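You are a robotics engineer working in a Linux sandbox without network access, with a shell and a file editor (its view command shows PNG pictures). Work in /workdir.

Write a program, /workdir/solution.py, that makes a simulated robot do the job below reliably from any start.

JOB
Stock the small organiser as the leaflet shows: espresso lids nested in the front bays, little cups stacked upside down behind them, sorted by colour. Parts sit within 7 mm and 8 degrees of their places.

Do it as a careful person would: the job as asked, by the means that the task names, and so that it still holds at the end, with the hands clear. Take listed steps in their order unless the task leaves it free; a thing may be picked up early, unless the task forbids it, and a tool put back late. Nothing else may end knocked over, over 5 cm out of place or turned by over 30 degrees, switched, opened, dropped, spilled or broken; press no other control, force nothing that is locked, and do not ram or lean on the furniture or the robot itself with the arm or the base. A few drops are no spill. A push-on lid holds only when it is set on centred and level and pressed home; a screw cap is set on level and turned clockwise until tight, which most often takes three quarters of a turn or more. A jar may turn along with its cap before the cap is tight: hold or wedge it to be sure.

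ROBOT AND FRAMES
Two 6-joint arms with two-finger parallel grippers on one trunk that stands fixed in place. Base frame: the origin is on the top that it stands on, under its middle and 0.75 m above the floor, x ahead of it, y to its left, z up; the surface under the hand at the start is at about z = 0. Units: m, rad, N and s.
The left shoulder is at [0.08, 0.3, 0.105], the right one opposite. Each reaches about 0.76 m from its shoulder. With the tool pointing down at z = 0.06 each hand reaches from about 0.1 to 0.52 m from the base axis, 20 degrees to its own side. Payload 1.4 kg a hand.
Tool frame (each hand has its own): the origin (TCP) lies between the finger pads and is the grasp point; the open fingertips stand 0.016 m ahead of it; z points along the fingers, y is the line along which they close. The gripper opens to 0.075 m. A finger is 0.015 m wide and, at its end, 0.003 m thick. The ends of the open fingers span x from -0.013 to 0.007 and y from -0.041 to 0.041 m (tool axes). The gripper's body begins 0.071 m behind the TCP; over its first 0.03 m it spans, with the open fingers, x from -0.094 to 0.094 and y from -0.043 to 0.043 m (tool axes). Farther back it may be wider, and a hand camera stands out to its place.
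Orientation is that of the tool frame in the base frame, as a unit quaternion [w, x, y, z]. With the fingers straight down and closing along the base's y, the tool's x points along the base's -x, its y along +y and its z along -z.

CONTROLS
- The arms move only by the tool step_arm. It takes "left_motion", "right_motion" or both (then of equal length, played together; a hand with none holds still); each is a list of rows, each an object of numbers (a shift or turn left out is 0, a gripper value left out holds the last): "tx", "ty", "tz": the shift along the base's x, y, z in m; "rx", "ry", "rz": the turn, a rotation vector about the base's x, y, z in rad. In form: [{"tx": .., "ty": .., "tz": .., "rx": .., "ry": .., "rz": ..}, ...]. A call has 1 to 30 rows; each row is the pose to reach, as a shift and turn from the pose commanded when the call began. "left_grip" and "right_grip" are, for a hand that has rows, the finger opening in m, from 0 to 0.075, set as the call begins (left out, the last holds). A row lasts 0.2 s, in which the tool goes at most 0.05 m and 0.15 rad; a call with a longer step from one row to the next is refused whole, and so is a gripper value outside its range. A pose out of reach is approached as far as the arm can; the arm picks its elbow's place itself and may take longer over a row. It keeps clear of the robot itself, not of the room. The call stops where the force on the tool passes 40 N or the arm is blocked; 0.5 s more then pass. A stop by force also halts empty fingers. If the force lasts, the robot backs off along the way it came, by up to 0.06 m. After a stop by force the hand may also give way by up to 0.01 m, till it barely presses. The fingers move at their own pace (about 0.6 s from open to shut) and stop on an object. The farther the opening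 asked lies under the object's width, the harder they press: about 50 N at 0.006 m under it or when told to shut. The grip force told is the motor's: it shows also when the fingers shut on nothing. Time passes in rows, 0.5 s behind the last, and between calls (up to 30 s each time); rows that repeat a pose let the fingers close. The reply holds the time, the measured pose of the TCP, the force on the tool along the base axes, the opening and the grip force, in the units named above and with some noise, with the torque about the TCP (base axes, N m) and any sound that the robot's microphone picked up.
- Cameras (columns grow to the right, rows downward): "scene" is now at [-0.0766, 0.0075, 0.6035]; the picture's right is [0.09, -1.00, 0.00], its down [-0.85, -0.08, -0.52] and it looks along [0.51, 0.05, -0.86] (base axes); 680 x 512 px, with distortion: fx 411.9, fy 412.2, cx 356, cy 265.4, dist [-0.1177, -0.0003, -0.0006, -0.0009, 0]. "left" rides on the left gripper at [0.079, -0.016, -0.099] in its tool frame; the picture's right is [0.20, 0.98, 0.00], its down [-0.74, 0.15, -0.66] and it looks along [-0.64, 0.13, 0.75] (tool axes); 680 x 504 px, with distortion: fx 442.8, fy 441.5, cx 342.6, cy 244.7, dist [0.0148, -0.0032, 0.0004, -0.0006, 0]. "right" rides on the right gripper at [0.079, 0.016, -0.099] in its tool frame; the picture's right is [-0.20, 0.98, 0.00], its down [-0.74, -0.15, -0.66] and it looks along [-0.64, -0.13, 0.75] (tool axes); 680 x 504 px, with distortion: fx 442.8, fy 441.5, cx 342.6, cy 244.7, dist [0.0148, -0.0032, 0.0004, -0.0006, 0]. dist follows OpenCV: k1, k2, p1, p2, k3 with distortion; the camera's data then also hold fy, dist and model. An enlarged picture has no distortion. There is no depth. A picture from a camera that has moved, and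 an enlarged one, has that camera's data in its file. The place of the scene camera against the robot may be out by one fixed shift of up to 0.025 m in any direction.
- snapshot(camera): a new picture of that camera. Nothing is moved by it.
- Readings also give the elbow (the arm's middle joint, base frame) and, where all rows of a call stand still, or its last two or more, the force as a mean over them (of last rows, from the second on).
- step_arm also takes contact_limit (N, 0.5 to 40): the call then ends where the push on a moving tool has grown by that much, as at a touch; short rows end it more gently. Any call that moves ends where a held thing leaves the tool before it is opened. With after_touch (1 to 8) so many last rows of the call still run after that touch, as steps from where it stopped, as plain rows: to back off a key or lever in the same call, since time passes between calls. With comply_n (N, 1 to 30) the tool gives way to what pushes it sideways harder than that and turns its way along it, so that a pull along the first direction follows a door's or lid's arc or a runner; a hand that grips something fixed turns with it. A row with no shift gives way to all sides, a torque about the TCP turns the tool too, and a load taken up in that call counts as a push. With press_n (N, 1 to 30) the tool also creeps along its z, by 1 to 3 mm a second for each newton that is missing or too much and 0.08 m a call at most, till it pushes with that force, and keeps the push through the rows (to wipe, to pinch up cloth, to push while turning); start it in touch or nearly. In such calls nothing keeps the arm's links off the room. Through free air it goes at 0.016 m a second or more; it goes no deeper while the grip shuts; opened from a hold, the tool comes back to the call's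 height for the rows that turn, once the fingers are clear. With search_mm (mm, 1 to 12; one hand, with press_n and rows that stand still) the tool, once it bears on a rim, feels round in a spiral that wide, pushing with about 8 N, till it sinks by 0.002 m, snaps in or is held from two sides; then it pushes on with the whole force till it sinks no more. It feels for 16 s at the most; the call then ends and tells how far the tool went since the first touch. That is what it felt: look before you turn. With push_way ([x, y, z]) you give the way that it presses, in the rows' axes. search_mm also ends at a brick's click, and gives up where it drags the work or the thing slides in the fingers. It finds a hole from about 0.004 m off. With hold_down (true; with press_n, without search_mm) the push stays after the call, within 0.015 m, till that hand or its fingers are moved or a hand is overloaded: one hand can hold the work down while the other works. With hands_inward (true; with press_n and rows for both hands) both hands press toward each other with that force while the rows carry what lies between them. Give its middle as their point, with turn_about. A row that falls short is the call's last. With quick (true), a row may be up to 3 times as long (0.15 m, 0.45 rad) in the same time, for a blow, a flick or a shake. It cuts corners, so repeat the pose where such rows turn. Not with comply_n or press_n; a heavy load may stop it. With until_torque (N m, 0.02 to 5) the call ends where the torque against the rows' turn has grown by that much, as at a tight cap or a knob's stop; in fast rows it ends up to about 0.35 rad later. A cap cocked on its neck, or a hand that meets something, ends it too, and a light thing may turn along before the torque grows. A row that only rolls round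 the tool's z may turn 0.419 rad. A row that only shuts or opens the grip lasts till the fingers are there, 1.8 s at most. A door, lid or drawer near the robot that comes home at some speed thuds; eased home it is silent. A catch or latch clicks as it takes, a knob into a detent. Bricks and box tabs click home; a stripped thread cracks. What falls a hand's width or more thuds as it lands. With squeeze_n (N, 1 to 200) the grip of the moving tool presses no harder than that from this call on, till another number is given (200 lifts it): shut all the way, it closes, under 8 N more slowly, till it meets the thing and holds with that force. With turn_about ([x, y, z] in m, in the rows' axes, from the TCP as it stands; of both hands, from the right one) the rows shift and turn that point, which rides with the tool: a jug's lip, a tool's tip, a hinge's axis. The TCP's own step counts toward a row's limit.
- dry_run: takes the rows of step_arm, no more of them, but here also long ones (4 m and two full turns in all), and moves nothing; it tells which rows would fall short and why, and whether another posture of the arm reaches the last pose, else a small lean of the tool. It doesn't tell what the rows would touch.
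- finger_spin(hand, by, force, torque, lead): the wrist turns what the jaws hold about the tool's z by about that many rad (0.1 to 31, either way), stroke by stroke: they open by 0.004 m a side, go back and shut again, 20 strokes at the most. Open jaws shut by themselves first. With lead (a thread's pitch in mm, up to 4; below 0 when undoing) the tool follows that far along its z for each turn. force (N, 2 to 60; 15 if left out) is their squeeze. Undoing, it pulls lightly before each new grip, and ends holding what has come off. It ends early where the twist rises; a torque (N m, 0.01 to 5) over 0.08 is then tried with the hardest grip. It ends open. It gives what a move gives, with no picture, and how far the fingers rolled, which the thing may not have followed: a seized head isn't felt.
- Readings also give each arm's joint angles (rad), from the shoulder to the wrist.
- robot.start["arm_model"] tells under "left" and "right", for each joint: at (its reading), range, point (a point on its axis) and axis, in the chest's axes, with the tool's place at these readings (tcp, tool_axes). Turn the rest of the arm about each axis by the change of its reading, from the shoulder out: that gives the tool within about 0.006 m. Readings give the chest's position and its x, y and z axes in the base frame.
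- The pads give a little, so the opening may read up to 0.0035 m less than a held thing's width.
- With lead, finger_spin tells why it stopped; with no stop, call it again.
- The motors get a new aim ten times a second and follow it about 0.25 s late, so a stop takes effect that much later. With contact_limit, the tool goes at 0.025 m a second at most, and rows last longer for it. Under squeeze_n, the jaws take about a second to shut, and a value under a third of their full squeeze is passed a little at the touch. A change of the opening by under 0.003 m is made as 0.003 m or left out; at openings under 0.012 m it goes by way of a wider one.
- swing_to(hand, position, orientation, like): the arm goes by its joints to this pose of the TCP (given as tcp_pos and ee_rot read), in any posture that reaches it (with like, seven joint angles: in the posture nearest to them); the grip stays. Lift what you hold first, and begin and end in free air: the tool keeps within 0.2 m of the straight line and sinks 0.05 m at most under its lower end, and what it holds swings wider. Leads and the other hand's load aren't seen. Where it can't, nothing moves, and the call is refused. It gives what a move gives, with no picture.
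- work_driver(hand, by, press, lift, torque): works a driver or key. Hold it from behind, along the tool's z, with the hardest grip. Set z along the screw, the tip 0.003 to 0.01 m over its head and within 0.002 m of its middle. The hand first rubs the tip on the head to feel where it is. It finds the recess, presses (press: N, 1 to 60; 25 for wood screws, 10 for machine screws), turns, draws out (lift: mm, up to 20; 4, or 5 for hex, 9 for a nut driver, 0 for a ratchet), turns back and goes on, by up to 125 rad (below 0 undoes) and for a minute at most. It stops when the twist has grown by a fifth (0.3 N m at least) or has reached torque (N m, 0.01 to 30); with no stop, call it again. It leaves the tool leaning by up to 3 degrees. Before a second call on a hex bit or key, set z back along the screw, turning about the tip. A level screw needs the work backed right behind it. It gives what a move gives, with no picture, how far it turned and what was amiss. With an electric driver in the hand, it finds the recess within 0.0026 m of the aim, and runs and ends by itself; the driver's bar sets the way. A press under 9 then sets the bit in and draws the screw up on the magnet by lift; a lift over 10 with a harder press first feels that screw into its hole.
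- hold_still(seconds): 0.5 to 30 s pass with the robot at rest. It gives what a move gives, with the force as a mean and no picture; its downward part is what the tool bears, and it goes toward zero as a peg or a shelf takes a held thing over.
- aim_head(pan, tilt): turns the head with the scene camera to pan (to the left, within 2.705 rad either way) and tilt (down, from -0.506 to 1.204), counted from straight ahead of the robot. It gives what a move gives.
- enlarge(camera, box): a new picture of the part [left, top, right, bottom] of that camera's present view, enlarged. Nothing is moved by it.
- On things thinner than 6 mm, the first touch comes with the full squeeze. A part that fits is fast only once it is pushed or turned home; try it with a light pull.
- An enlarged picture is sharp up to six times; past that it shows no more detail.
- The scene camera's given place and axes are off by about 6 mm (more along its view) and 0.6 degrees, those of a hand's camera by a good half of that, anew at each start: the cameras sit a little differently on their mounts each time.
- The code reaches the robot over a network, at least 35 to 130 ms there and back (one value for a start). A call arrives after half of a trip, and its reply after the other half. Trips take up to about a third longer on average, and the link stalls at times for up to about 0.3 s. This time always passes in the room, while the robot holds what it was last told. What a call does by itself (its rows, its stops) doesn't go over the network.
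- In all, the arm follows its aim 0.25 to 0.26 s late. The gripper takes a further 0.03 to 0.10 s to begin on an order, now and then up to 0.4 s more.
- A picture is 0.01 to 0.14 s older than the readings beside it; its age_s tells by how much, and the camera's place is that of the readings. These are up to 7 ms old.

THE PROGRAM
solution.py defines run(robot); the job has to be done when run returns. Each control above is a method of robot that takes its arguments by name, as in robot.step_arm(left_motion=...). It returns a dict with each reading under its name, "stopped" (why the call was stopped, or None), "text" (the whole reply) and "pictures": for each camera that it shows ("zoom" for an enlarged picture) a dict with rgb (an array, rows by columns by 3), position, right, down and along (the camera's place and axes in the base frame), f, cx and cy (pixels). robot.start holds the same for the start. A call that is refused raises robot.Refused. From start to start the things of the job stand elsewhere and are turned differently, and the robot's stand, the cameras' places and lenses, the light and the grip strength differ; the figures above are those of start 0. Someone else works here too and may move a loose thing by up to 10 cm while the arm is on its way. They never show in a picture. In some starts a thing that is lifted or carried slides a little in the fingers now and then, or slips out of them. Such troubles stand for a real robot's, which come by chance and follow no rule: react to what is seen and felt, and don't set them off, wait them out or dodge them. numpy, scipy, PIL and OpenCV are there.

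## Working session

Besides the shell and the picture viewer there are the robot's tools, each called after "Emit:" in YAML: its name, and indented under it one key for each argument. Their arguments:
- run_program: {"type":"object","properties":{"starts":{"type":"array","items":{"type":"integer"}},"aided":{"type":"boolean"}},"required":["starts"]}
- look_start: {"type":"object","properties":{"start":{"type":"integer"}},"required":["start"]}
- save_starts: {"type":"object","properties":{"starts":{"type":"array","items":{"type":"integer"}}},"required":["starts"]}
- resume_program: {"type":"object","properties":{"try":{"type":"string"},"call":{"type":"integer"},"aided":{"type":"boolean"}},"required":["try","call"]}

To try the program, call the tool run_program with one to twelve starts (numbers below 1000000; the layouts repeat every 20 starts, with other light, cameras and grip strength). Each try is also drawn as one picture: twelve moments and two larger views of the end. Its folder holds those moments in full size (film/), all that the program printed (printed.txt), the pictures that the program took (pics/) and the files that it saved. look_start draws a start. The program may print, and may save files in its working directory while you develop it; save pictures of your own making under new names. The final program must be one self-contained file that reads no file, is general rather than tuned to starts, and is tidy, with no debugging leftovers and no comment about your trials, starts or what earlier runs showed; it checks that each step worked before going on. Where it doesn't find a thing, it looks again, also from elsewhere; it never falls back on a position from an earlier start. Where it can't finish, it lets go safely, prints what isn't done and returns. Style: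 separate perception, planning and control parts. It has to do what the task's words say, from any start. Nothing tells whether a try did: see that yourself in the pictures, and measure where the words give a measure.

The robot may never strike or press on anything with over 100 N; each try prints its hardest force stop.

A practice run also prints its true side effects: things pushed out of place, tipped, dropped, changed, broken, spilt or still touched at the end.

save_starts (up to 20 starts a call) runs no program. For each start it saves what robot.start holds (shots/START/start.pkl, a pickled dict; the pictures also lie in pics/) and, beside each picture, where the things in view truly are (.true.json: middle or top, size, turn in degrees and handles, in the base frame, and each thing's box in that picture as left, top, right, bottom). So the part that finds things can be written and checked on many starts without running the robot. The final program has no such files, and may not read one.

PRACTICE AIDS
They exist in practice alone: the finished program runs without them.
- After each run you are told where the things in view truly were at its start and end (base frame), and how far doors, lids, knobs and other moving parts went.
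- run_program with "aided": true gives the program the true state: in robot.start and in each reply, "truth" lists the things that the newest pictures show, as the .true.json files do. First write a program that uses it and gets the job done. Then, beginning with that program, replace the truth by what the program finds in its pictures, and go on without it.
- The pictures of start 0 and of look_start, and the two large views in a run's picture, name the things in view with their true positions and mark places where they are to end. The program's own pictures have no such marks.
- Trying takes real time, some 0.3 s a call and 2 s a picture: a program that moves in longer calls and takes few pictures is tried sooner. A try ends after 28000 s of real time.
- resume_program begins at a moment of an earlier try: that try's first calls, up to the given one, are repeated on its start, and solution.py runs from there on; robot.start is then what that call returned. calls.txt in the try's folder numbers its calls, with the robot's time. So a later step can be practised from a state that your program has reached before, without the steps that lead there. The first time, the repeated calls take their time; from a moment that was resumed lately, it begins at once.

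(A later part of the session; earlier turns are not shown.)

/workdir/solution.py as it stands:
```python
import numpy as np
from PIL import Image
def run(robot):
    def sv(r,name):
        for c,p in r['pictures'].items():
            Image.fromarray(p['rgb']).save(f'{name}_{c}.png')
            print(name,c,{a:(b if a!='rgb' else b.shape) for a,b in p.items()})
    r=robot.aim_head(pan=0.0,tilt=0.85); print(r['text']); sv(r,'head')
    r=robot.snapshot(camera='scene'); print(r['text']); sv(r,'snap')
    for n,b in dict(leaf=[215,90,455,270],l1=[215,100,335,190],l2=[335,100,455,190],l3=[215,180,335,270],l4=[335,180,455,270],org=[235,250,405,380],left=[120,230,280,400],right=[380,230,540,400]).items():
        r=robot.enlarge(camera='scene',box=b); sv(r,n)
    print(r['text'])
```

```bash
cd /workdir; ls -R runs/002_start11 | head -60; cat runs/002_start11/calls.txt; head -50 runs/002_start11/printed.txt
```

```text
runs/002_start11:
calls.txt
film
film.png
l1_zoom.png
l2_zoom.png
l3_zoom.png
l4_zoom.png
leaf_zoom.png
left_zoom.png
org_zoom.png
pics
printed.txt
right_zoom.png
snap_scene.png
solution.py

runs/002_start11/film:
00_0s.png
01_0s.png
02_0s.png
03_1s.png
04_1s.png
05_1s.png
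06_1s.png
07_1s.png
08_1s.png
09_5s.png
10_5s.png
11_5s.png

runs/002_start11/pics:
000_left.json
000_left.png
000_right.json
000_right.png
000_scene.json
000_scene.png
002_scene.json
002_scene.png
003_zoom.json
003_zoom.png
004_zoom.json
004_zoom.png
005_zoom.json
005_zoom.png
006_zoom.json
006_zoom.png
007_zoom.json
007_zoom.png
008_zoom.json
008_zoom.png
009_zoom.json
009_zoom.png
010_zoom.json
010_zoom.png
1 1.2 s aim_head
2 1.4 s snapshot
3 1.9 s enlarge
4 2.4 s enlarge
5 2.9 s enlarge
6 3.3 s enlarge
7 3.9 s enlarge
8 4.4 s enlarge
9 4.8 s enlarge
10 5.2 s enlarge
time_s: 1.2
left_tcp_pos: [0.3985, 0.2957, 0.1231]
left_ee_rot: [-0.008, 0.001, 1.0, -0.005]
left_force: [-0.4, 0.9, -0.3]
left_ft_torque: [0.01, 0.0, 0.01]
left_finger_gap: 0.0749
left_grip_force: 0.2
left_joint angles: [0.007, 0.45, 0.0, 1.283, 1.424, 1.56, 0.005]
left_elbow: [0.1951, 0.299, 0.3428]
right_tcp_pos: [0.3977, -0.2968, 0.1262]
right_ee_rot: [-0.017, 0.002, 1.0, 0.003]
right_force: [-0.1, -0.7, 0.4]
right_ft_torque: [-0.03, 0.02, 0.0]
right_finger_gap: 0.0749
right_grip_force: 0.0
right_joint angles: [0.007, 0.464, 0.0, 1.251, 1.459, 1.566, 0.009]
right_elbow: [0.1981, -0.2988, 0.341]
chest position: [0.0001, -0.0001, 0.105]
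chest axes: [[1.0, 0.0, 0.0], [0.0, 1.0, 0.0], [0.0, 0.0, 1.0]]
head pan, tilt: [0.0, 0.85]
taken
snap scene {'position': array([-6.140e-02,  1.000e-04,  6.197e-01]), 'right': array([ 8.e-04, -1.e+00,  0.e+00]), 'down': array([-7.515e-01, -6.000e-04, -6.598e-01]), 'along': array([ 6.598e-01,  5.000e-04, -7.515e-01]), 'f': 412.0, 'cx': 356.0, 'cy': 265.4, 'fy': 412.3, 'dist': array([-0.1177, -0.0003, -0.0006, -0.0009,  0.    ]), 'model': 'radial', 'age_s': 0.018, 'rgb': (512, 680, 3)}
leaf zoom {'position': array([-6.140e-02,  1.000e-04,  6.197e-01]), 'right': array([ 8.e-04, -1.e+00,  0.e+00]), 'down': array([-7.515e-01, -6.000e-04, -6.598e-01]), 'along': array([ 6.598e-01,  5.000e-04, -7.515e-01]), 'f': 1127.9, 'cx': 400.2, 'cy': 499.0, 'age_s': 0.035, 'rgb': (513, 680, 3)}
l1 zoom {'position': array([-6.140e-02,  1.000e-04,  6.197e-01]), 'right': array([ 8.e-04, -1.e+00,  0.e+00]), 'down': array([-7.515e-01, -6.000e-04, -6.598e-01]), 'along': array([ 6.598e-01,  5.000e-04, -7.515e-01]), 'f': 2217.4, 'cx': 789.0, 'cy': 920.3, 'age_s': 0.048, 'rgb': (513, 680, 3)}
l2 zoom {'position': array([-6.140e-02,  1.000e-04,  6.197e-01]), 'right': array([ 8.e-04, -1.e+00,  0.e+00]), 'down': array([-7.515e-01, -6.000e-04, -6.598e-01]), 'along': array([ 6.598e-01,  5.000e-04, -7.515e-01]), 'f': 2245.4, 'cx': 120.4, 'cy': 925.4, 'age_s': 0.045, 'rgb': (513, 680, 3)}
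l3 zoom {'position': array([-6.140e-02,  1.000e-04,  6.197e-01]), 'right': array([ 8.e-04, -1.e+00,  0.e+00]), 'down': array([-7.515e-01, -6.000e-04, -6.598e-01]), 'along': array([ 6.598e-01,  5.000e-04, -7.515e-01]), 'f': 2284.6, 'cx': 796.3, 'cy': 484.6, 'age_s': 0.038, 'rgb': (513, 680, 3)}
l4 zoom {'position': array([-6.140e-02,  1.000e-04,  6.197e-01]), 'right': array([ 8.e-04, -1.e+00,  0.e+00]), 'down': array([-7.515e-01, -6.000e-04, -6.598e-01]), 'along': array([ 6.598e-01,  5.000e-04, -7.515e-01]), 'f': 2309.0, 'cx': 118.2, 'cy': 485.5, 'age_s': 0.028, 'rgb': (513, 680, 3)}
org zoom {'position': array([-6.140e-02,  1.000e-04,  6.197e-01]), 'right': array([ 8.e-04, -1.e+00,  0.e+00]), 'down': array([-7.515e-01, -6.000e-04, -6.598e-01]), 'along': array([ 6.598e-01,  5.000e-04, -7.515e-01]), 'f': 1597.3, 'cx': 483.0, 'cy': 59.9, 'age_s': 0.021, 'rgb': (513, 680, 3)}
left zoom {'position': array([-6.140e-02,  1.000e-04,  6.197e-01]), 'right': array([ 8.e-04, -1.e+00,  0.e+00]), 'down': array([-7.515e-01, -6.000e-04, -6.598e-01]), 'along': array([ 6.598e-01,  5.000e-04, -7.515e-01]), 'f': 1177.5, 'cx': 806.3, 'cy': 105.1, 'age_s': 0.041, 'rgb': (513, 680, 3)}
right zoom {'position': array([-6.140e-02,  1.000e-04,  6.197e-01]), 'right': array([ 8.e-04, -1.e+00,  0.e+00]), 'down': array([-7.515e-01, -6.000e-04, -6.598e-01]), 'along': array([ 6.598e-01,  5.000e-04, -7.515e-01]), 'f': 1197.7, 'cx': 26.0, 'cy': 105.3, 'age_s': 0.028, 'rgb': (513, 680, 3)}
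2.91 times; it has an f, cx and cy of its own
```

```bash
cd /workdir; cat > mont.py <<'EOF'
import sys
from PIL import Image
def mont(out, files, cols=2, scale=1.0, gamma=1.0):
    ims=[Image.open(f).convert('RGB') for f in files]
    w=int(max(i.size[0] for i in ims)*scale); h=int(max(i.size[1] for i in ims)*scale)
    M=Image.new('RGB',(w*cols,h*((len(ims)+cols-1)//cols)))
    for k,i in enumerate(ims):
        i=i.resize((int(i.size[0]*scale),int(i.size[1]*scale)),Image.LANCZOS)
        if gamma!=1: i=i.point(lambda v:int(255*(v/255)**gamma))
        M.paste(i,((k%cols)*w,(k//cols)*h))
    M.save(out)
if __name__=='__main__':
    mont(sys.argv[1],sys.argv[5:],int(sys.argv[2]),float(sys.argv[3]),float(sys.argv[4]))
EOF
d=runs/002_start11; python3 mont.py v/a.png 2 1 0.7 $d/l1_zoom.png $d/l2_zoom.png $d/l3_zoom.png $d/l4_zoom.png;  python3 mont.py v/b.png 2 1 0.6 $d/leaf_zoom.png $d/org_zoom.png $d/left_zoom.png $d/right_zoom.png
```

```text
(no output)
```

View /workdir/v/a.png

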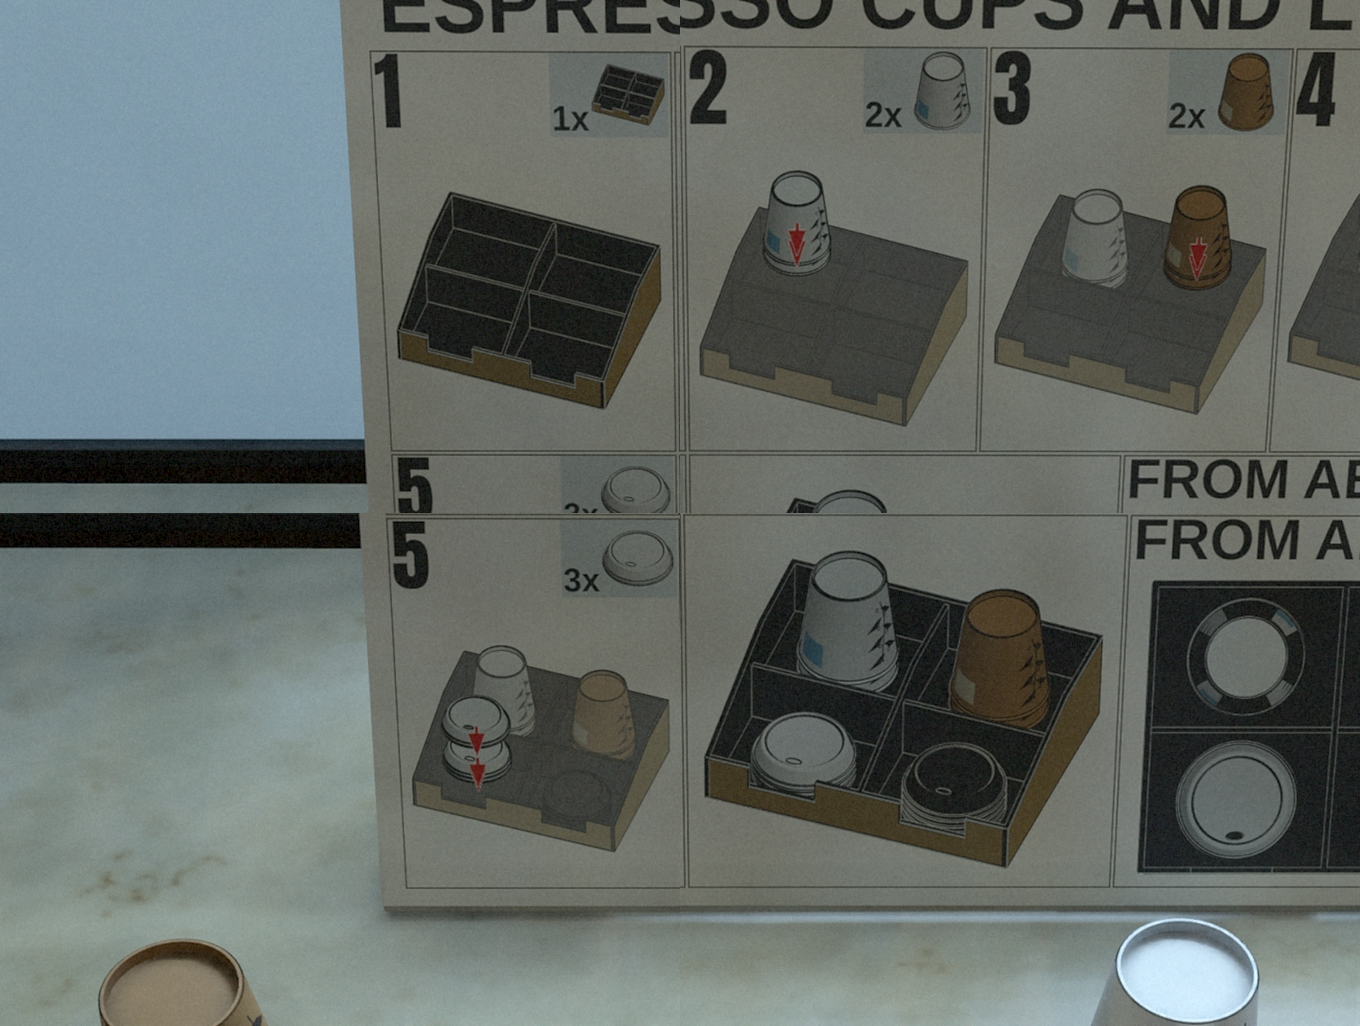

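View /workdir/v/b.png

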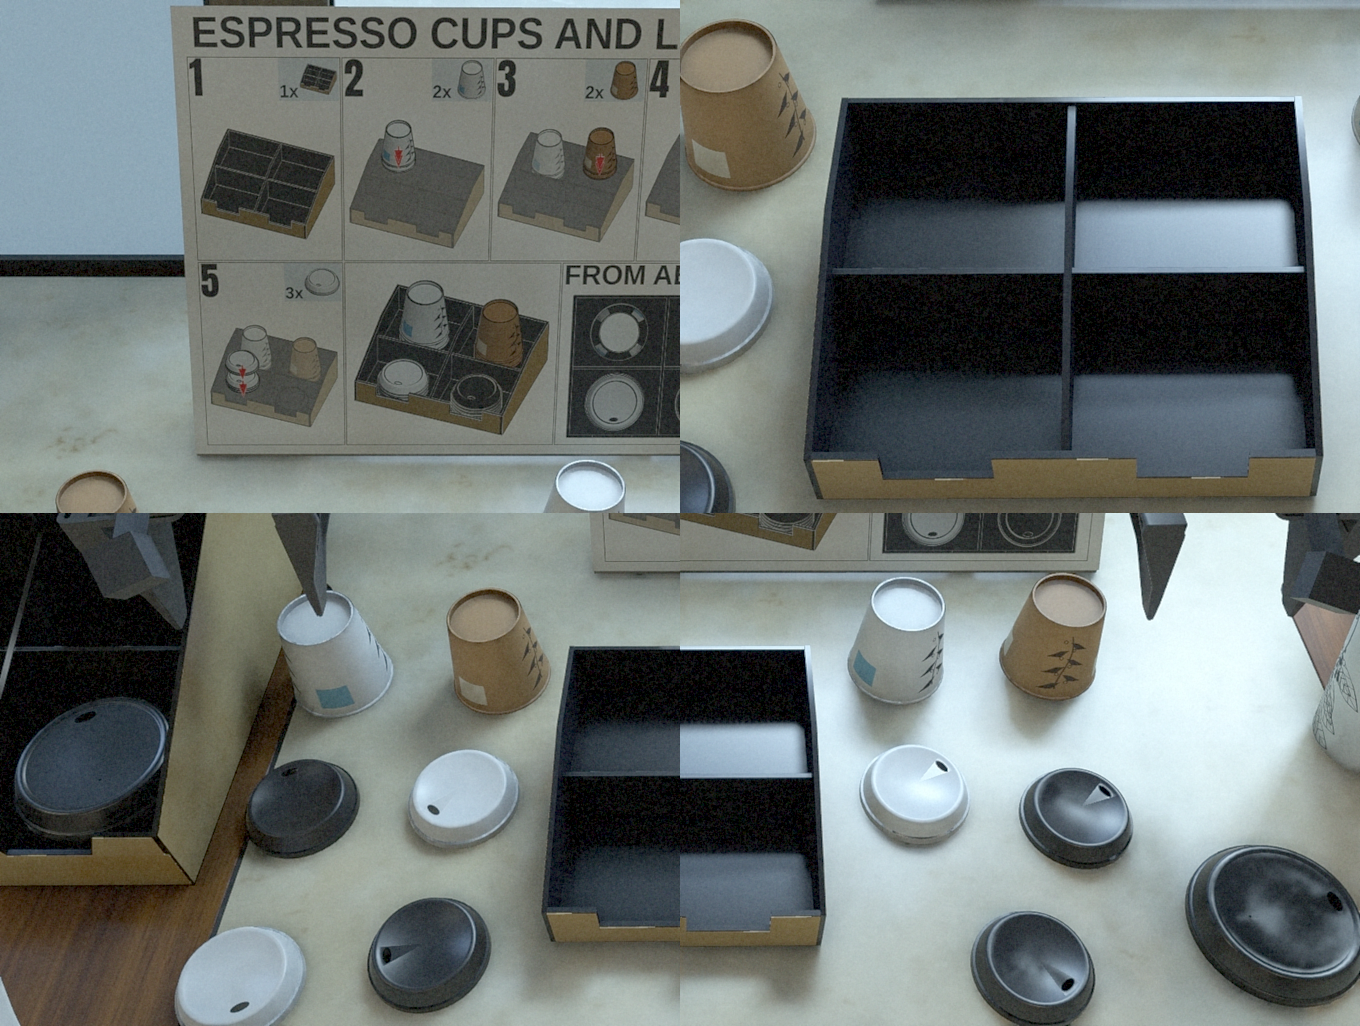

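View /workdir/runs/002_start11/film.png

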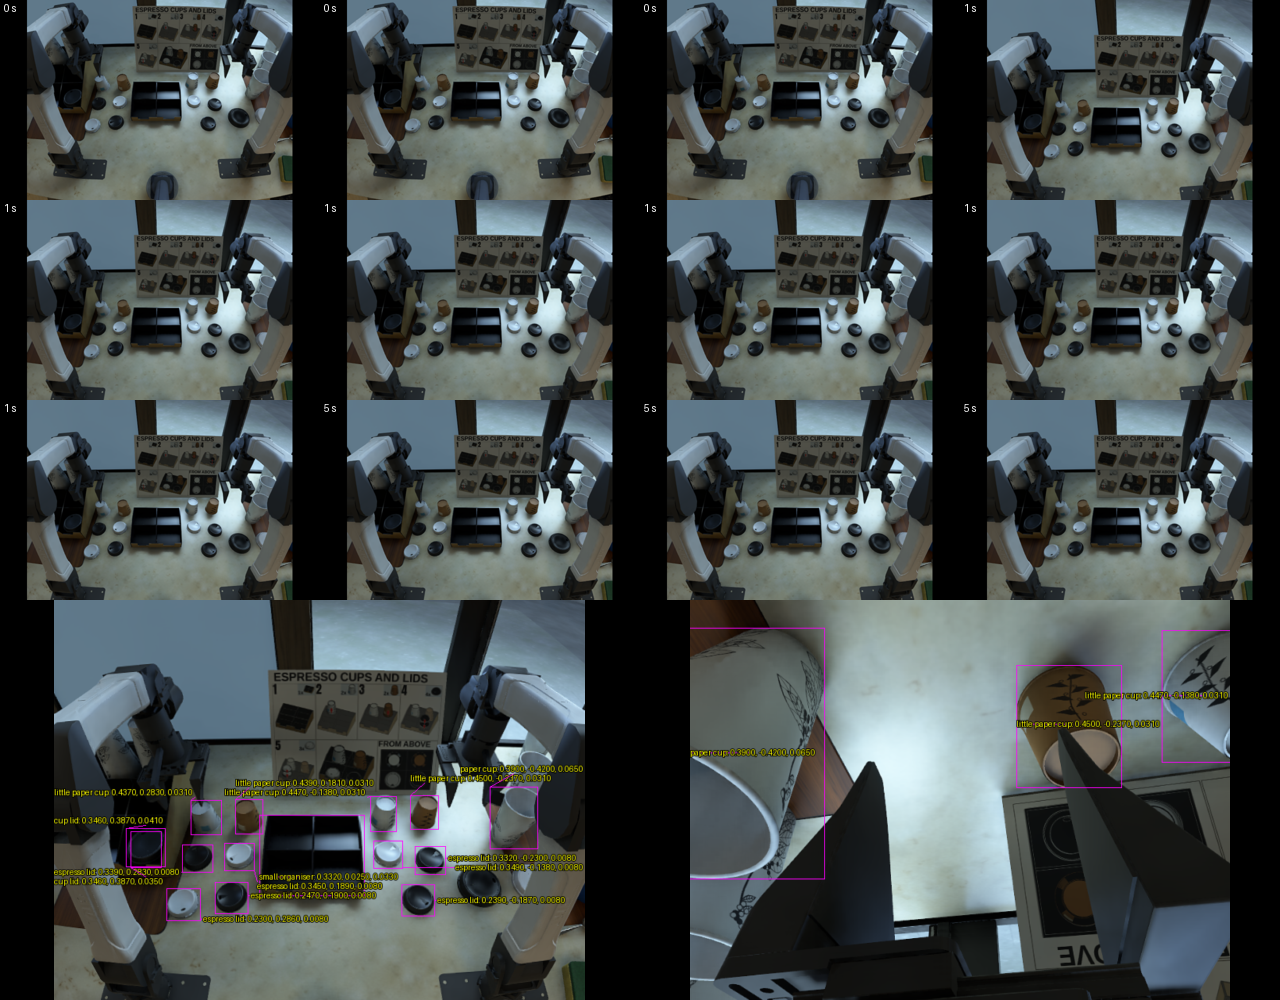

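```bash
cd /workdir; cat > kin.py <<'EOF'
import numpy as np, pickle
from scipy.spatial.transform import Rotation as Rot
from scipy.optimize import least_squares
class Kin:
    def __init__(s,m,chest):
        s.at=np.array(m['at']); s.rng=np.array(m['range']); s.pt=np.array(m['point'])+chest; s.ax=np.array(m['axis'])
        s.tcp=np.array(m['tcp'])+chest; s.R=Rot.from_matrix(np.array(m['tool_axes']).T).as_matrix()
        s.j=[0,1,3,4,5,6]
    def fk(s,q):
        R=np.eye(3);t=np.zeros(3)
        for i in s.j:
            a=s.ax[i]/np.linalg.norm(s.ax[i]); Ri=Rot.from_rotvec(a*(q[i]-s.at[i])).as_matrix()
            t=t+R@(s.pt[i]-Ri@s.pt[i]); R=R@Ri
        return R@s.tcp+t,R@s.R
    def ik(s,p,R,q0=None):
        q=(s.at if q0 is None else q0).copy()
        def f(x):
            q[s.j]=x; pp,RR=s.fk(q); return np.r_[pp-p,0.2*Rot.from_matrix(RR@R.T).as_rotvec()]
        r=least_squares(f,np.clip(q[s.j],s.rng[s.j,0]+1e-3,s.rng[s.j,1]-1e-3),bounds=(s.rng[s.j,0],s.rng[s.j,1]))
        q[s.j]=r.x; return q,np.linalg.norm(r.fun)
DOWN=np.diag([-1.,1,-1])
if __name__=='__main__':
    st=pickle.load(open('shots/0/start.pkl','rb'))
    k=Kin(st['arm_model']['right'],np.array(st['chest position']))
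    print(k.fk(k.at))
    for tilt in (0,10,20):
      print('tilt',tilt)
      for z in (0.016,0.04,0.06,0.08,0.1,0.12,0.14,0.16,0.18,0.2):
        ok=[]
        for r in np.arange(0.06,0.62,0.01):
            q,e=k.ik(np.array([0.06+r,-0.3,z]),Rot.from_rotvec([0,-np.radians(tilt),0]).as_matrix()@DOWN)
            if e<1e-4: ok.append(r)
        print(z,np.round(ok[:1]+ok[-1:],2))
EOF
python3 kin.py
```

```text
(array([ 0.3993, -0.2966,  0.1189]), array([[-0.99954686, -0.0128967 , -0.02719822],
       [-0.01310173,  0.99988698,  0.00737343],
       [ 0.02710005,  0.00772643, -0.99960287]]))
tilt 0
0.016 [0.06 0.46]
0.04 [0.06 0.45]
0.06 [0.06 0.44]
0.08 [0.06 0.43]
0.1 [0.06 0.41]
0.12 [0.06 0.39]
0.14 [0.09 0.36]
0.16 [0.13 0.32]
0.18 [0.22 0.23]
0.2 []
tilt 10
0.016 [0.06 0.51]
0.04 [0.06 0.5 ]
0.06 [0.06 0.49]
0.08 [0.06 0.48]
0.1 [0.06 0.47]
0.12 [0.06 0.45]
0.14 [0.07 0.44]
0.16 [0.09 0.41]
0.18 [0.12 0.39]
0.2 [0.16 0.34]
tilt 20
0.016 [0.06 0.55]
0.04 [0.06 0.54]
0.06 [0.06 0.53]
0.08 [0.06 0.53]
0.1 [0.06 0.52]
0.12 [0.06 0.5 ]
0.14 [0.06 0.49]
0.16 [0.07 0.48]
0.18 [0.09 0.46]
0.2 [0.11 0.44]
```

```bash
cd /workdir; cat > explib.py <<'EOF'
import numpy as np, pickle, time
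from scipy.spatial.transform import Rotation as Rot
np.set_printoptions(precision=4,suppress=True,linewidth=150)
DOWN=np.diag([-1.,1,-1])
LOG=[]
def ori(yaw,tilt=0):
    return Rot.from_rotvec([0,0,np.radians(yaw)]).as_matrix()@Rot.from_rotvec([0,-np.radians(tilt),0]).as_matrix()@DOWN
class X:
    def __init__(s,robot):
        s.r=robot; s.last=robot.start; s.log=[('start',robot.start)]
    def pose(s,h):
        q=s.last[h+'_ee_rot']
        return np.array(s.last[h+'_tcp_pos']),Rot.from_quat([q[1],q[2],q[3],q[0]]).as_matrix()
    def rel(s,h,d,w=(0,0,0),grip=None,step=0.03,hold=0,**kw):
        d=np.array(d,float);w=np.array(w,float)
        n=int(max(1,np.ceil(np.linalg.norm(d)/step),np.ceil(np.linalg.norm(w)/0.14)))
        rows=[dict(zip(('tx','ty','tz','rx','ry','rz'),map(float,np.r_[d,w]*min(1,(i+1)/n)))) for i in range(n+hold)]
        a={h+'_motion':rows}
        if grip is not None: a[h+'_grip']=grip
        t=time.time()
        r=s.r.step_arm(**a,**kw); s.last=r
        s.log.append(('move',{k:v for k,v in r.items() if k!='pictures'}))
        print('  mv',h,d*1000,np.degrees(w),'->',np.array(r[h+'_tcp_pos'])*1000,'F',r[h+'_force'],'gap',r[h+'_finger_gap'],r[h+'_grip_force'],r['stopped'],list(r['pictures']),'t',r['time_s'],round(time.time()-t,1))
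        return r
    def goto(s,h,p,R,grip=None,it=2,**kw):
        for i in range(it):
            p0,R0=s.pose(h)
            d=np.array(p)-p0; w=Rot.from_matrix(R@R0.T).as_rotvec()
            if i and np.linalg.norm(d)<0.001 and np.linalg.norm(w)<0.01: break
            s.rel(h,d,w,grip,**kw)
        p0,R0=s.pose(h)
        print('goto err',(p0-p)*1000,np.degrees(Rot.from_matrix(R0@R.T).as_rotvec()))
    def snap(s,c,name,box=None):
        r=s.r.snapshot(camera=c) if box is None else s.r.enlarge(camera=c,box=box)
        d=dict(s.last); d.update(r); d['cam']=c; d['pic']=list(r['pictures'].values())[0]; d.pop('pictures')
        print('snap',name,list(r.keys()) if len(s.log)<6 else '')
        s.log.append((name,d)); 
        return d
    def save(s):
        pickle.dump(s.log,open('log.pkl','wb'))
EOF
cat > e.py <<'EOF'
def run(robot):
    x=X(robot)
    try:
        robot.aim_head(pan=0.0,tilt=0.85)
        x.snap('scene','leafA',[410,100,500,190]); x.snap('scene','leafB',[400,185,505,265])
        h='right'
        x.snap(h,'r0')
        x.goto(h,[0.332,-0.23,0.10],ori(0),it=4); x.snap(h,'lid100')
        x.goto(h,[0.332,-0.23,0.05],ori(0),it=4); x.snap(h,'lid50')
        x.snap('scene','s50',[420,250,540,340])
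        x.goto(h,[0.332,-0.23,0.03],ori(0),it=4); x.snap(h,'lid30')
        x.goto(h,[0.332,-0.23,0.11],ori(0),it=1)
        x.goto(h,[0.29,-0.025,0.11],ori(0),it=3); x.snap(h,'org1'); x.snap('scene','sorg1')
        x.goto(h,[0.25,-0.025,0.14],ori(0),it=3); x.snap(h,'org2')
        x.goto(h,[0.37,-0.025,0.13],ori(35,20),it=3); x.snap(h,'org3'); x.snap('scene','sorg3')
        x.goto(h,[0.447,-0.138,0.11],ori(20,20),it=3); x.snap(h,'cup110')
        x.goto(h,[0.2,-0.1,0.11],ori(90,0),it=3); x.snap('scene','side'); x.snap(h,'open')
        x.snap('scene','sidez',[330,230,510,460])
        x.rel(h,[0,0,0],grip=0.0,hold=4); x.snap(h,'shut')
        x.rel(h,[0,0,0],grip=0.04,hold=4); x.snap(h,'g40')
        h='left'
        x.snap(h,'l0')
        x.goto(h,[0.3,0.25,0.12],ori(0),it=2); x.snap(h,'l1')
        x.goto(h,[0.29,0.075,0.11],ori(0),it=3); x.snap(h,'l2'); x.snap('scene','sl2')
        x.snap('scene','big',[20,130,240,380])
    finally: x.save()
EOF
cat explib.py e.py > solution.py
```

```text
(no output)
```

Emit:
run_program:
  starts: [11]
  aided: true

```text
start 11: the program ran to its end; ended at 39 s after 52 calls; force stops 0; side effects: none; picture: runs/003_start11/film.png
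truly, at the start (base frame, m): small organiser middle [0.332, 0.025, 0.033], turned -90.0 degrees; little paper cup middle [0.447, -0.138, 0.031], turned -115.0 degrees; little paper cup middle [0.437, 0.283, 0.031], turned -45.0 degrees; little paper cup middle [0.439, 0.181, 0.031], turned -83.0 degrees; little paper cup middle [0.45, -0.237, 0.031], turned 16.0 degrees; espresso lid middle [0.239, -0.187, 0.008], turned -49.0 degrees; espresso lid middle [0.332, -0.23, 0.008], turned 33.0 degrees; espresso lid middle [0.339, 0.283, 0.008], turned 116.0 degrees; espresso lid middle [0.247, 0.19, 0.008], turned -161.0 degrees; espresso lid middle [0.345, 0.189, 0.008], turned -130.0 degrees; espresso lid middle [0.23, 0.286, 0.008], turned -63.0 degrees; espresso lid middle [0.349, -0.138, 0.008], turned 36.0 degrees; cup lid middle [0.346, 0.387, 0.041], turned 120.0 degrees; cup lid middle [0.346, 0.387, 0.035], turned 30.0 degrees; paper cup middle [0.39, -0.42, 0.065], turned -70.0 degrees; paper cup middle [0.526, 0.387, 0.157], turned 157.0 degrees
truly, at the end (base frame, m): small organiser middle [0.332, 0.025, 0.033], turned -90.0 degrees; little paper cup middle [0.437, 0.283, 0.031], turned -45.0 degrees; little paper cup middle [0.439, 0.181, 0.031], turned -83.0 degrees; espresso lid middle [0.239, -0.187, 0.008], turned -49.0 degrees; espresso lid middle [0.332, -0.23, 0.008], turned 33.0 degrees; espresso lid middle [0.339, 0.283, 0.008], turned 116.0 degrees; espresso lid middle [0.247, 0.19, 0.008], turned -161.0 degrees; espresso lid middle [0.345, 0.189, 0.008], turned -130.0 degrees; espresso lid middle [0.23, 0.286, 0.008], turned -63.0 degrees; espresso lid middle [0.349, -0.138, 0.008], turned 36.0 degrees; cup lid middle [0.265, -0.325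, 0.009], turned 10.0 degrees; cup lid middle [0.346, 0.387, 0.041], turned 120.0 degrees; cup lid middle [0.346, 0.387, 0.035], turned 30.0 degrees; cup lid middle [0.346, 0.387, 0.029], turned -60.0 degrees; organiser leaflet middle [0.625, -0.078, 0.133], turned -90.0 degrees; cup lid middle [0.265, -0.45, 0.009], turned -60.0 degrees
0.1146 -0.1146 -0.4584] -> [249.5 -25.9 139.7] F [2.4, 3.1, 0.9] gap 0.0749 0.0 None [] t 16.3 0.9
  mv right [0.5 0.9 0.3] [ 0.2292 -0.1146  0.2292] -> [249.  -26.1 139.3] F [0.7, 0.3, 0.1] gap 0.0749 0.0 None [] t 17.1 0.9
goto err [-1.  -1.1 -0.7] [-0.3438  0.2292 -0.2292]
snap org2 
  mv right [121.    1.1  -9.3] [  6.4704 -19.5068  34.9178] -> [370.1 -24.9 134. ] F [1.6, 3.6, 1.2] gap 0.0749 0.1 None [] t 19.1 2.2
  mv right [-0.1 -0.1 -4. ] [-0.2242  0.4743 -0.1231] -> [369.2 -25.2 129.9] F [0.1, 0.6, 0.5] gap 0.0749 0.0 None [] t 19.9 1.0
goto err [-0.8 -0.2 -0.1] [ 0.0088 -0.1663  0.0881]
snap org3 
snap sorg3 
  mv right [  77.8 -112.8  -19.9] [  0.0131   0.1665 -15.0881] -> [ 446.  -138.6  109.8] F [-1.4, -0.7, -0.1] gap 0.0749 0.0 None [] t 21.9 1.9
  mv right [1.  0.6 0.2] [-0.0901 -0.3841  0.3301] -> [ 448.  -137.6  109.5] F [-0.2, -0.3, 0.6] gap 0.0749 0.0 None [] t 22.8 1.2
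  mv right [-1.  -0.4  0.5] [-0.0216  0.221   0.014 ] -> [ 447.8 -138.8  109.1] F [-2.5, -1.9, -0.3] gap 0.0749 0.0 None [] t 23.6 1.1
goto err [ 0.8 -0.8 -0.9] [0.2046 0.0403 0.0321]
snap cup110 
  mv right [-247.8   38.8    0.9] [-17.5948  12.0477  69.2524] -> [202.8 -98.  107.7] F [-0.2, -1.2, -1.3] gap 0.0749 0.1 None [] t 26.4 3.2
  mv right [-2.8 -2.   2.3] [-0.081   0.2431  0.1621] -> [ 200.2 -100.2  110.1] F [1.0, 0.7, 0.4] gap 0.0749 0.1 None [] t 27.2 2.6
goto err [ 0.2 -0.2  0.1] [-0.081   0.081   0.4049]
snap side 
snap open 
snap sidez 
  mv right [0. 0. 0.] [0. 0. 0.] -> [ 199.3 -100.4  110.5] F [0.5, -0.9, 0.4] gap 0.0 42.2 None [] t 29.8 2.1
snap shut 
  mv right [0. 0. 0.] [0. 0. 0.] -> [ 199.4 -100.5  110.5] F [0.7, 0.7, 0.2] gap 0.0401 0.1 None [] t 31.8 2.0
snap g40 
snap l0 
  mv left [-98.6 -45.7  -3.1] [ 0.5729 -0.9167  0.1146] -> [299.5 250.2 120.2] F [2.3, -0.6, 0.8] gap 0.0749 0.1 None [] t 33.5 1.5
  mv left [ 0.5 -0.2 -0.2] [ 0.2292 -0.573   0.2292] -> [299.6 249.4 120. ] F [0.4, 0.1, -0.8] gap 0.0749 0.1 None [] t 34.3 2.7
goto err [-0.4 -0.6  0. ] [-0.1146  0.1146  0.2292]
snap l1 
  mv left [  -9.6 -174.4  -10. ] [ 0.1146 -0.1146 -0.2292] -> [288.3  75.  110. ] F [-2.8, 1.8, -1.3] gap 0.0749 0.2 None [] t 36.4 1.9
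  mv left [1.7 0.  0. ] [0.4584 0.4584 0.    ] -> [291.4  75.4 110.3] F [-0.5, 0.3, -0.3] gap 0.0749 0.0 None [] t 37.3 0.9
  mv left [-1.4 -0.4 -0.3] [-0.3438  0.4584  0.    ] -> [291.3  74.9 109.8] F [0.2, 0.9, 0.1] gap 0.0749 0.1 None [] t 38.1 0.9
goto err [ 1.3 -0.1 -0.2] [ 0.3438 -0.3438  0.    ]
snap l2 
snap sl2 
snap big
```

```bash
cd /workdir; d=runs/003_start11; head -45 $d/printed.txt | cut -c1-220; cat > dump.py <<'EOF'
import pickle,sys,os
from PIL import Image
d=sys.argv[1]
L=pickle.load(open(d+'/log.pkl','rb'))
os.makedirs(d+'/n',exist_ok=True)
for n,e in L:
    if 'pic' in e: Image.fromarray(e['pic']['rgb']).save(f'{d}/n/{n}.png')
EOF
python3 dump.py $d; cd $d/n;  python3 /workdir/mont.py /workdir/v/a.png 2 1 0.7 leafA.png leafB.png lid100.png lid30.png; python3 /workdir/mont.py /workdir/v/b.png 2 1 0.7 org1.png org2.png org3.png l2.png
```

```text
snap leafA ['stopped', 'text', '5.37 times; it has an f, cx and cy of its own', 'truth', 'pictures']
snap leafB ['stopped', 'text', '6.28 times; it has an f, cx and cy of its own', 'truth', 'pictures']
snap r0 ['stopped', 'text', 'taken', 'truth', 'pictures']
  mv right [-65.7  67.  -26.2] [-0.3437 -1.9479  0.2292] -> [ 332.7 -230.    99.4] F [2.2, 0.0, 0.0] gap 0.0749 0.1 None [] t 3.2 1.6
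goto err [ 0.7  0.  -0.6] [0.2292 0.2292 0.3438]
snap lid100 ['stopped', 'text', 'taken', 'truth', 'pictures']
  mv right [ -0.7   0.  -49.4] [-0.2292 -0.2292 -0.3438] -> [ 330.4 -230.1   52.3] F [0.3, -0.5, 0.4] gap 0.0749 0.0 None [] t 4.4 1.2
  mv right [ 1.6  0.1 -2.3] [0.1146 0.4584 0.1146] -> [ 330.3 -230.7   48.2] F [-0.7, -0.1, -0.3] gap 0.0749 0.1 None [] t 5.2 1.0
  mv right [1.7 0.7 1.8] [ 0.2292 -0.4584  0.2292] -> [ 334.1 -229.9   50.1] F [1.7, 0.2, 0.6] gap 0.0749 0.0 None [] t 6.1 2.7
  mv right [-2.1 -0.1 -0.1] [0.2292 0.2292 0.1146] -> [ 331.5 -229.4   49.1] F [-1.2, -0.5, -0.8] gap 0.0749 0.1 None [] t 6.9 1.2
goto err [-0.5  0.6 -0.9] [0.     0.2292 0.1146]
snap lid50 
snap s50 
  mv right [  0.5  -0.6 -19.1] [ 0.     -0.2292 -0.1146] -> [ 333.5 -229.7   32.7] F [1.3, 0.6, 0.6] gap 0.0749 0.1 None [] t 8.1 1.0
  mv right [-1.5 -0.3 -2.7] [-0.2292  0.4584  0.2292] -> [ 331.8 -230.4   29.5] F [-2.9, -0.2, 0.5] gap 0.0749 0.0 None [] t 8.9 1.1
goto err [-0.2 -0.4 -0.5] [0.1146 0.1146 0.1146]
snap lid30 
  mv right [ 0.2  0.4 80.5] [-0.1146 -0.1146 -0.1146] -> [ 331.  -229.9  105.7] F [-1.6, -0.1, -1.4] gap 0.0749 0.1 None [] t 10.3 1.7
goto err [-1.   0.1 -4.3] [0.     0.4584 0.2292]
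  mv right [-41.  204.9   4.3] [ 0.     -0.4584 -0.2292] -> [289.9 -23.4 113.2] F [-1.7, -2.3, -0.8] gap 0.0749 0.0 None [] t 12.4 3.9
  mv right [ 0.1 -1.6 -3.2] [-0.573   0.3438  0.1146] -> [291.  -24.6 111.8] F [0.7, 0.0, 0.0] gap 0.0749 0.0 None [] t 13.2 1.1
  mv right [-1.  -0.4 -1.8] [-0.2292  0.3438  0.2292] -> [289.9 -25.4 109.6] F [-0.5, 0.3, -0.1] gap 0.0749 0.0 None [] t 14.1 1.1
goto err [-0.1 -0.4 -0.4] [-0.3438  0.2292  0.1146]
snap org1 
snap sorg1 
  mv right [-39.9   0.4  30.4] [ 0.3438 -0.2292 -0.1146] -> [250.9 -24.4 137.9] F [1.5, 2.6, 0.4] gap 0.0749 0.0 None [] t 15.4 1.2
  mv right [-0.9 -0.6  2.1] [ 0.1146 -0.1146 -0.4584] -> [249.5 -25.9 139.7] F [2.4, 3.1, 0.9] gap 0.0749 0.0 None [] t 16.3 0.9
  mv right [0.5 0.9 0.3] [ 0.2292 -0.1146  0.2292] -> [249.  -26.1 139.3] F [0.7, 0.3, 0.1] gap 0.0749 0.0 None [] t 17.1 0.9
goto err [-1.  -1.1 -0.7] [-0.3438  0.2292 -0.2292]
snap org2 
  mv right [121.    1.1  -9.3] [  6.4704 -19.5068  34.9178] -> [370.1 -24.9 134. ] F [1.6, 3.6, 1.2] gap 0.0749 0.1 None [] t 19.1 2.2
  mv right [-0.1 -0.1 -4. ] [-0.2242  0.4743 -0.1231] -> [369.2 -25.2 129.9] F [0.1, 0.6, 0.5] gap 0.0749 0.0 None [] t 19.9 1.0
goto err [-0.8 -0.2 -0.1] [ 0.0088 -0.1663  0.0881]
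snap org3 
snap sorg3 
  mv right [  77.8 -112.8  -19.9] [  0.0131   0.1665 -15.0881] -> [ 446.  -138.6  109.8] F [-1.4, -0.7, -0.1] gap 0.0749 0.0 None [] t 21.9 1.9
  mv right [1.  0.6 0.2] [-0.0901 -0.3841  0.3301] -> [ 448.  -137.6  109.5] F [-0.2, -0.3, 0.6] gap 0.0749 0.0 None [] t 22.8 1.2
  mv right [-1.  -0.4  0.5] [-0.0216  0.221   0.014 ] -> [ 447.8 -138.8  109.1] F [-2.5, -1.9, -0.3] gap 0.0749 0.0 None [] t 23.6 1.1
goto err [ 0.8 -0.8 -0.9] [0.2046 0.0403 0.0321]
snap cup110 
  mv right [-247.8   38.8    0.9] [-17.5948  12.0477  69.2524] -> [202.8 -98.  107.7] F [-0.2, -1.2, -1.3] gap 0.0749 0.1 None [] t 26.4 3.2
  mv right [-2.8 -2.   2.3] [-0.081   0.2431  0.1621] -> [ 200.2 -100.2  110.1] F [1.0, 0.7, 0.4] gap 0.0749 0.1 None [] t 27.2 2.6
goto err [ 0.2 -0.2  0.1] [-0.081   0.081   0.4049]
snap side 
snap open 
```

View /workdir/v/a.png

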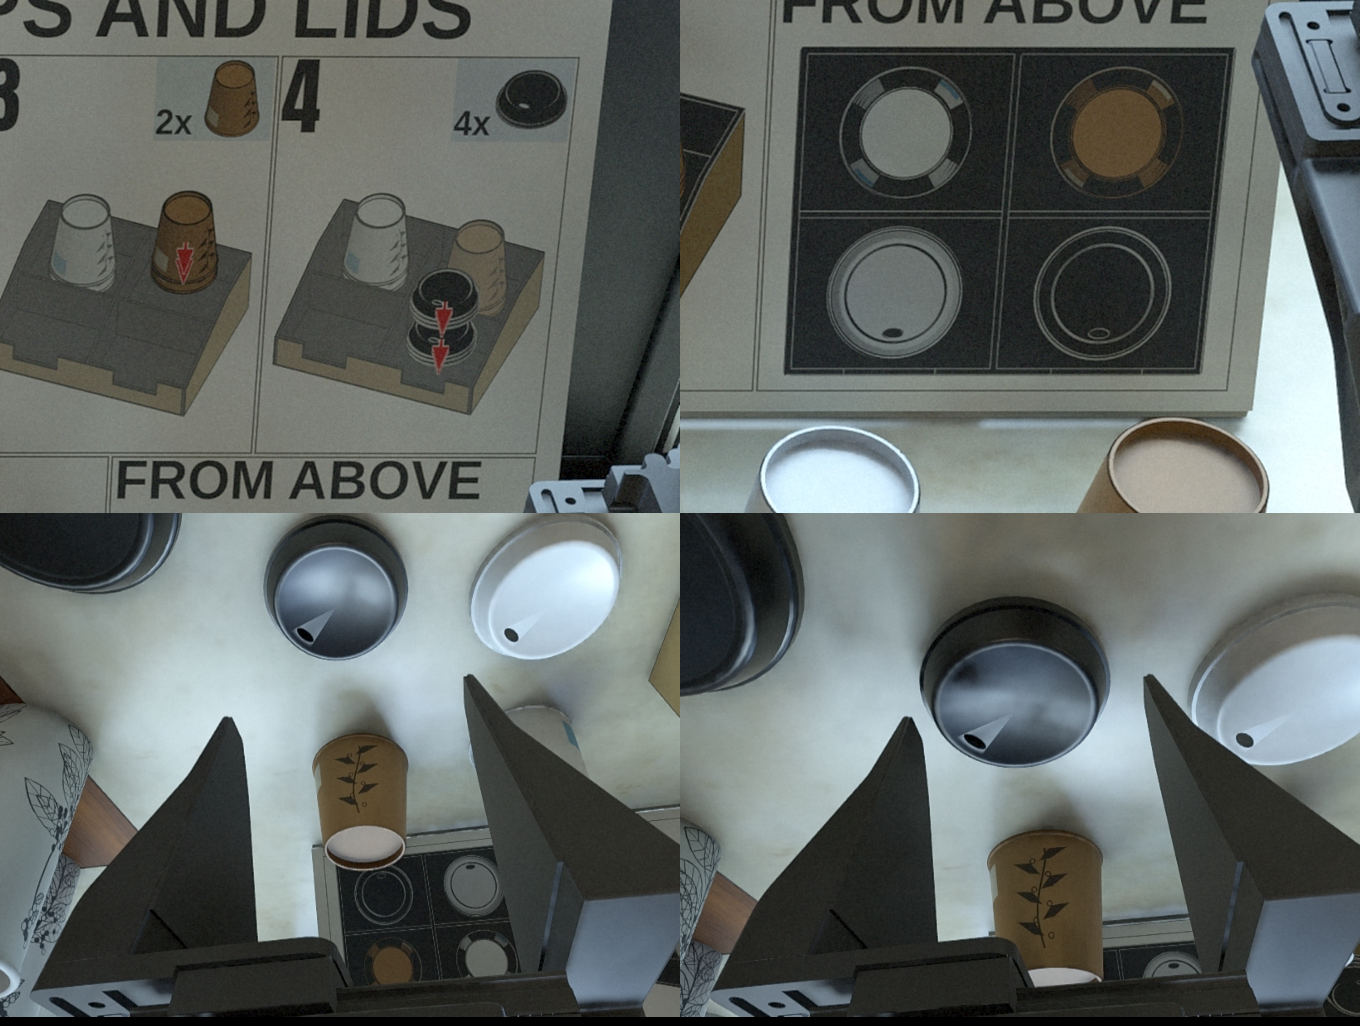

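View /workdir/v/b.png

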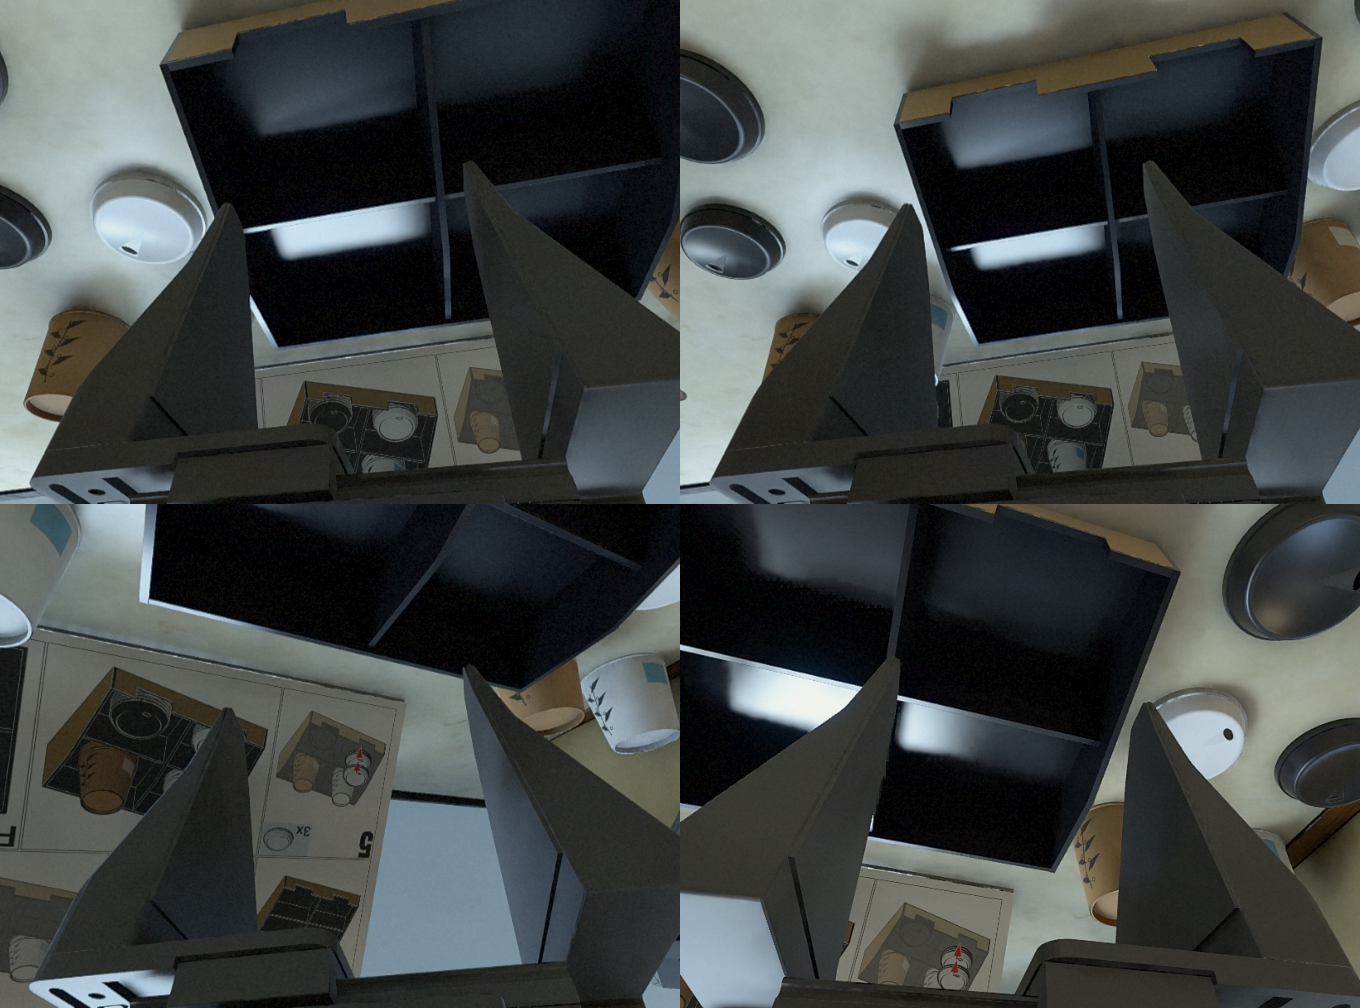

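```bash
cd /workdir/runs/003_start11/n; python3 /workdir/mont.py /workdir/v/a.png 3 0.85 0.6 side.png sidez.png big.png shut.png l0.png sl2.png; cd /workdir; python3 -c "
import pickle
L=pickle.load(open('runs/003_start11/log.pkl','rb'))
for n,e in L:
    if n=='org1': print(e['truth'])
"
```

```text
[{'name': 'small organiser', 'centre': [0.332, 0.025, 0.033], 'size': [0.201, 0.157, 0.066], 'yaw': -90.0, 'tilt': 0, 'foot_top_z': [0.0, 0.066]}, {'name': 'little paper cup', 'centre': [0.447, -0.138, 0.031], 'size': [0.062, 0.062, 0.062], 'yaw': -115.0, 'tilt': 0, 'foot_top_z': [0.0, 0.062]}, {'name': 'little paper cup', 'centre': [0.437, 0.283, 0.031], 'size': [0.062, 0.062, 0.062], 'yaw': -45.0, 'tilt': 0, 'foot_top_z': [0.0, 0.062]}, {'name': 'little paper cup', 'centre': [0.439, 0.181, 0.031], 'size': [0.062, 0.062, 0.062], 'yaw': -83.0, 'tilt': 0, 'foot_top_z': [0.0, 0.062]}, {'name': 'little paper cup', 'centre': [0.45, -0.237, 0.031], 'size': [0.062, 0.062, 0.062], 'yaw': 16.0, 'tilt': 0, 'foot_top_z': [0.0, 0.062]}, {'name': 'espresso lid', 'centre': [0.239, -0.187, 0.008], 'size': [0.065, 0.065, 0.015], 'yaw': -49.0, 'tilt': 0, 'foot_top_z': [0.0, 0.015]}, {'name': 'espresso lid', 'centre': [0.332, -0.23, 0.008], 'size': [0.065, 0.065, 0.015], 'yaw': 33.0, 'tilt': 0, 'foot_top_z': [0.0, 0.015]}, {'name': 'espresso lid', 'centre': [0.339, 0.283, 0.008], 'size': [0.065, 0.065, 0.015], 'yaw': 116.0, 'tilt': 0, 'foot_top_z': [0.0, 0.015]}, {'name': 'espresso lid', 'centre': [0.247, 0.19, 0.008], 'size': [0.065, 0.065, 0.015], 'yaw': -161.0, 'tilt': 0, 'foot_top_z': [0.0, 0.015]}, {'name': 'espresso lid', 'centre': [0.345, 0.189, 0.008], 'size': [0.065, 0.065, 0.015], 'yaw': -130.0, 'tilt': 0, 'foot_top_z': [0.0, 0.015]}, {'name': 'espresso lid', 'centre': [0.23, 0.286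, 0.008], 'size': [0.065, 0.065, 0.015], 'yaw': -63.0, 'tilt': 0, 'foot_top_z': [0.0, 0.015]}, {'name': 'espresso lid', 'centre': [0.349, -0.138, 0.008], 'size': [0.065, 0.065, 0.015], 'yaw': 36.0, 'tilt': 0, 'foot_top_z': [0.0, 0.015]}, {'name': 'cup lid', 'centre': [0.346, 0.387, 0.041], 'size': [0.095, 0.095, 0.017], 'yaw': 120.0, 'tilt': 0, 'foot_top_z': [0.033, 0.05]}, {'name': 'cup lid', 'centre': [0.346, 0.387, 0.035], 'size': [0.095, 0.095, 0.017], 'yaw': 30.0, 'tilt': 0, 'foot_top_z': [0.027, 0.044]}, {'name': 'paper cup', 'centre': [0.526, 0.387, 0.157], 'size': [0.09, 0.09, 0.13], 'yaw': 157.0, 'tilt': 180, 'foot_top_z': [0.092, 0.222]}, {'name': 'paper cup', 'centre': [0.526, 0.387, 0.173], 'size': [0.09, 0.09, 0.13], 'yaw': 112.0, 'tilt': 180, 'foot_top_z': [0.108, 0.238]}]
```

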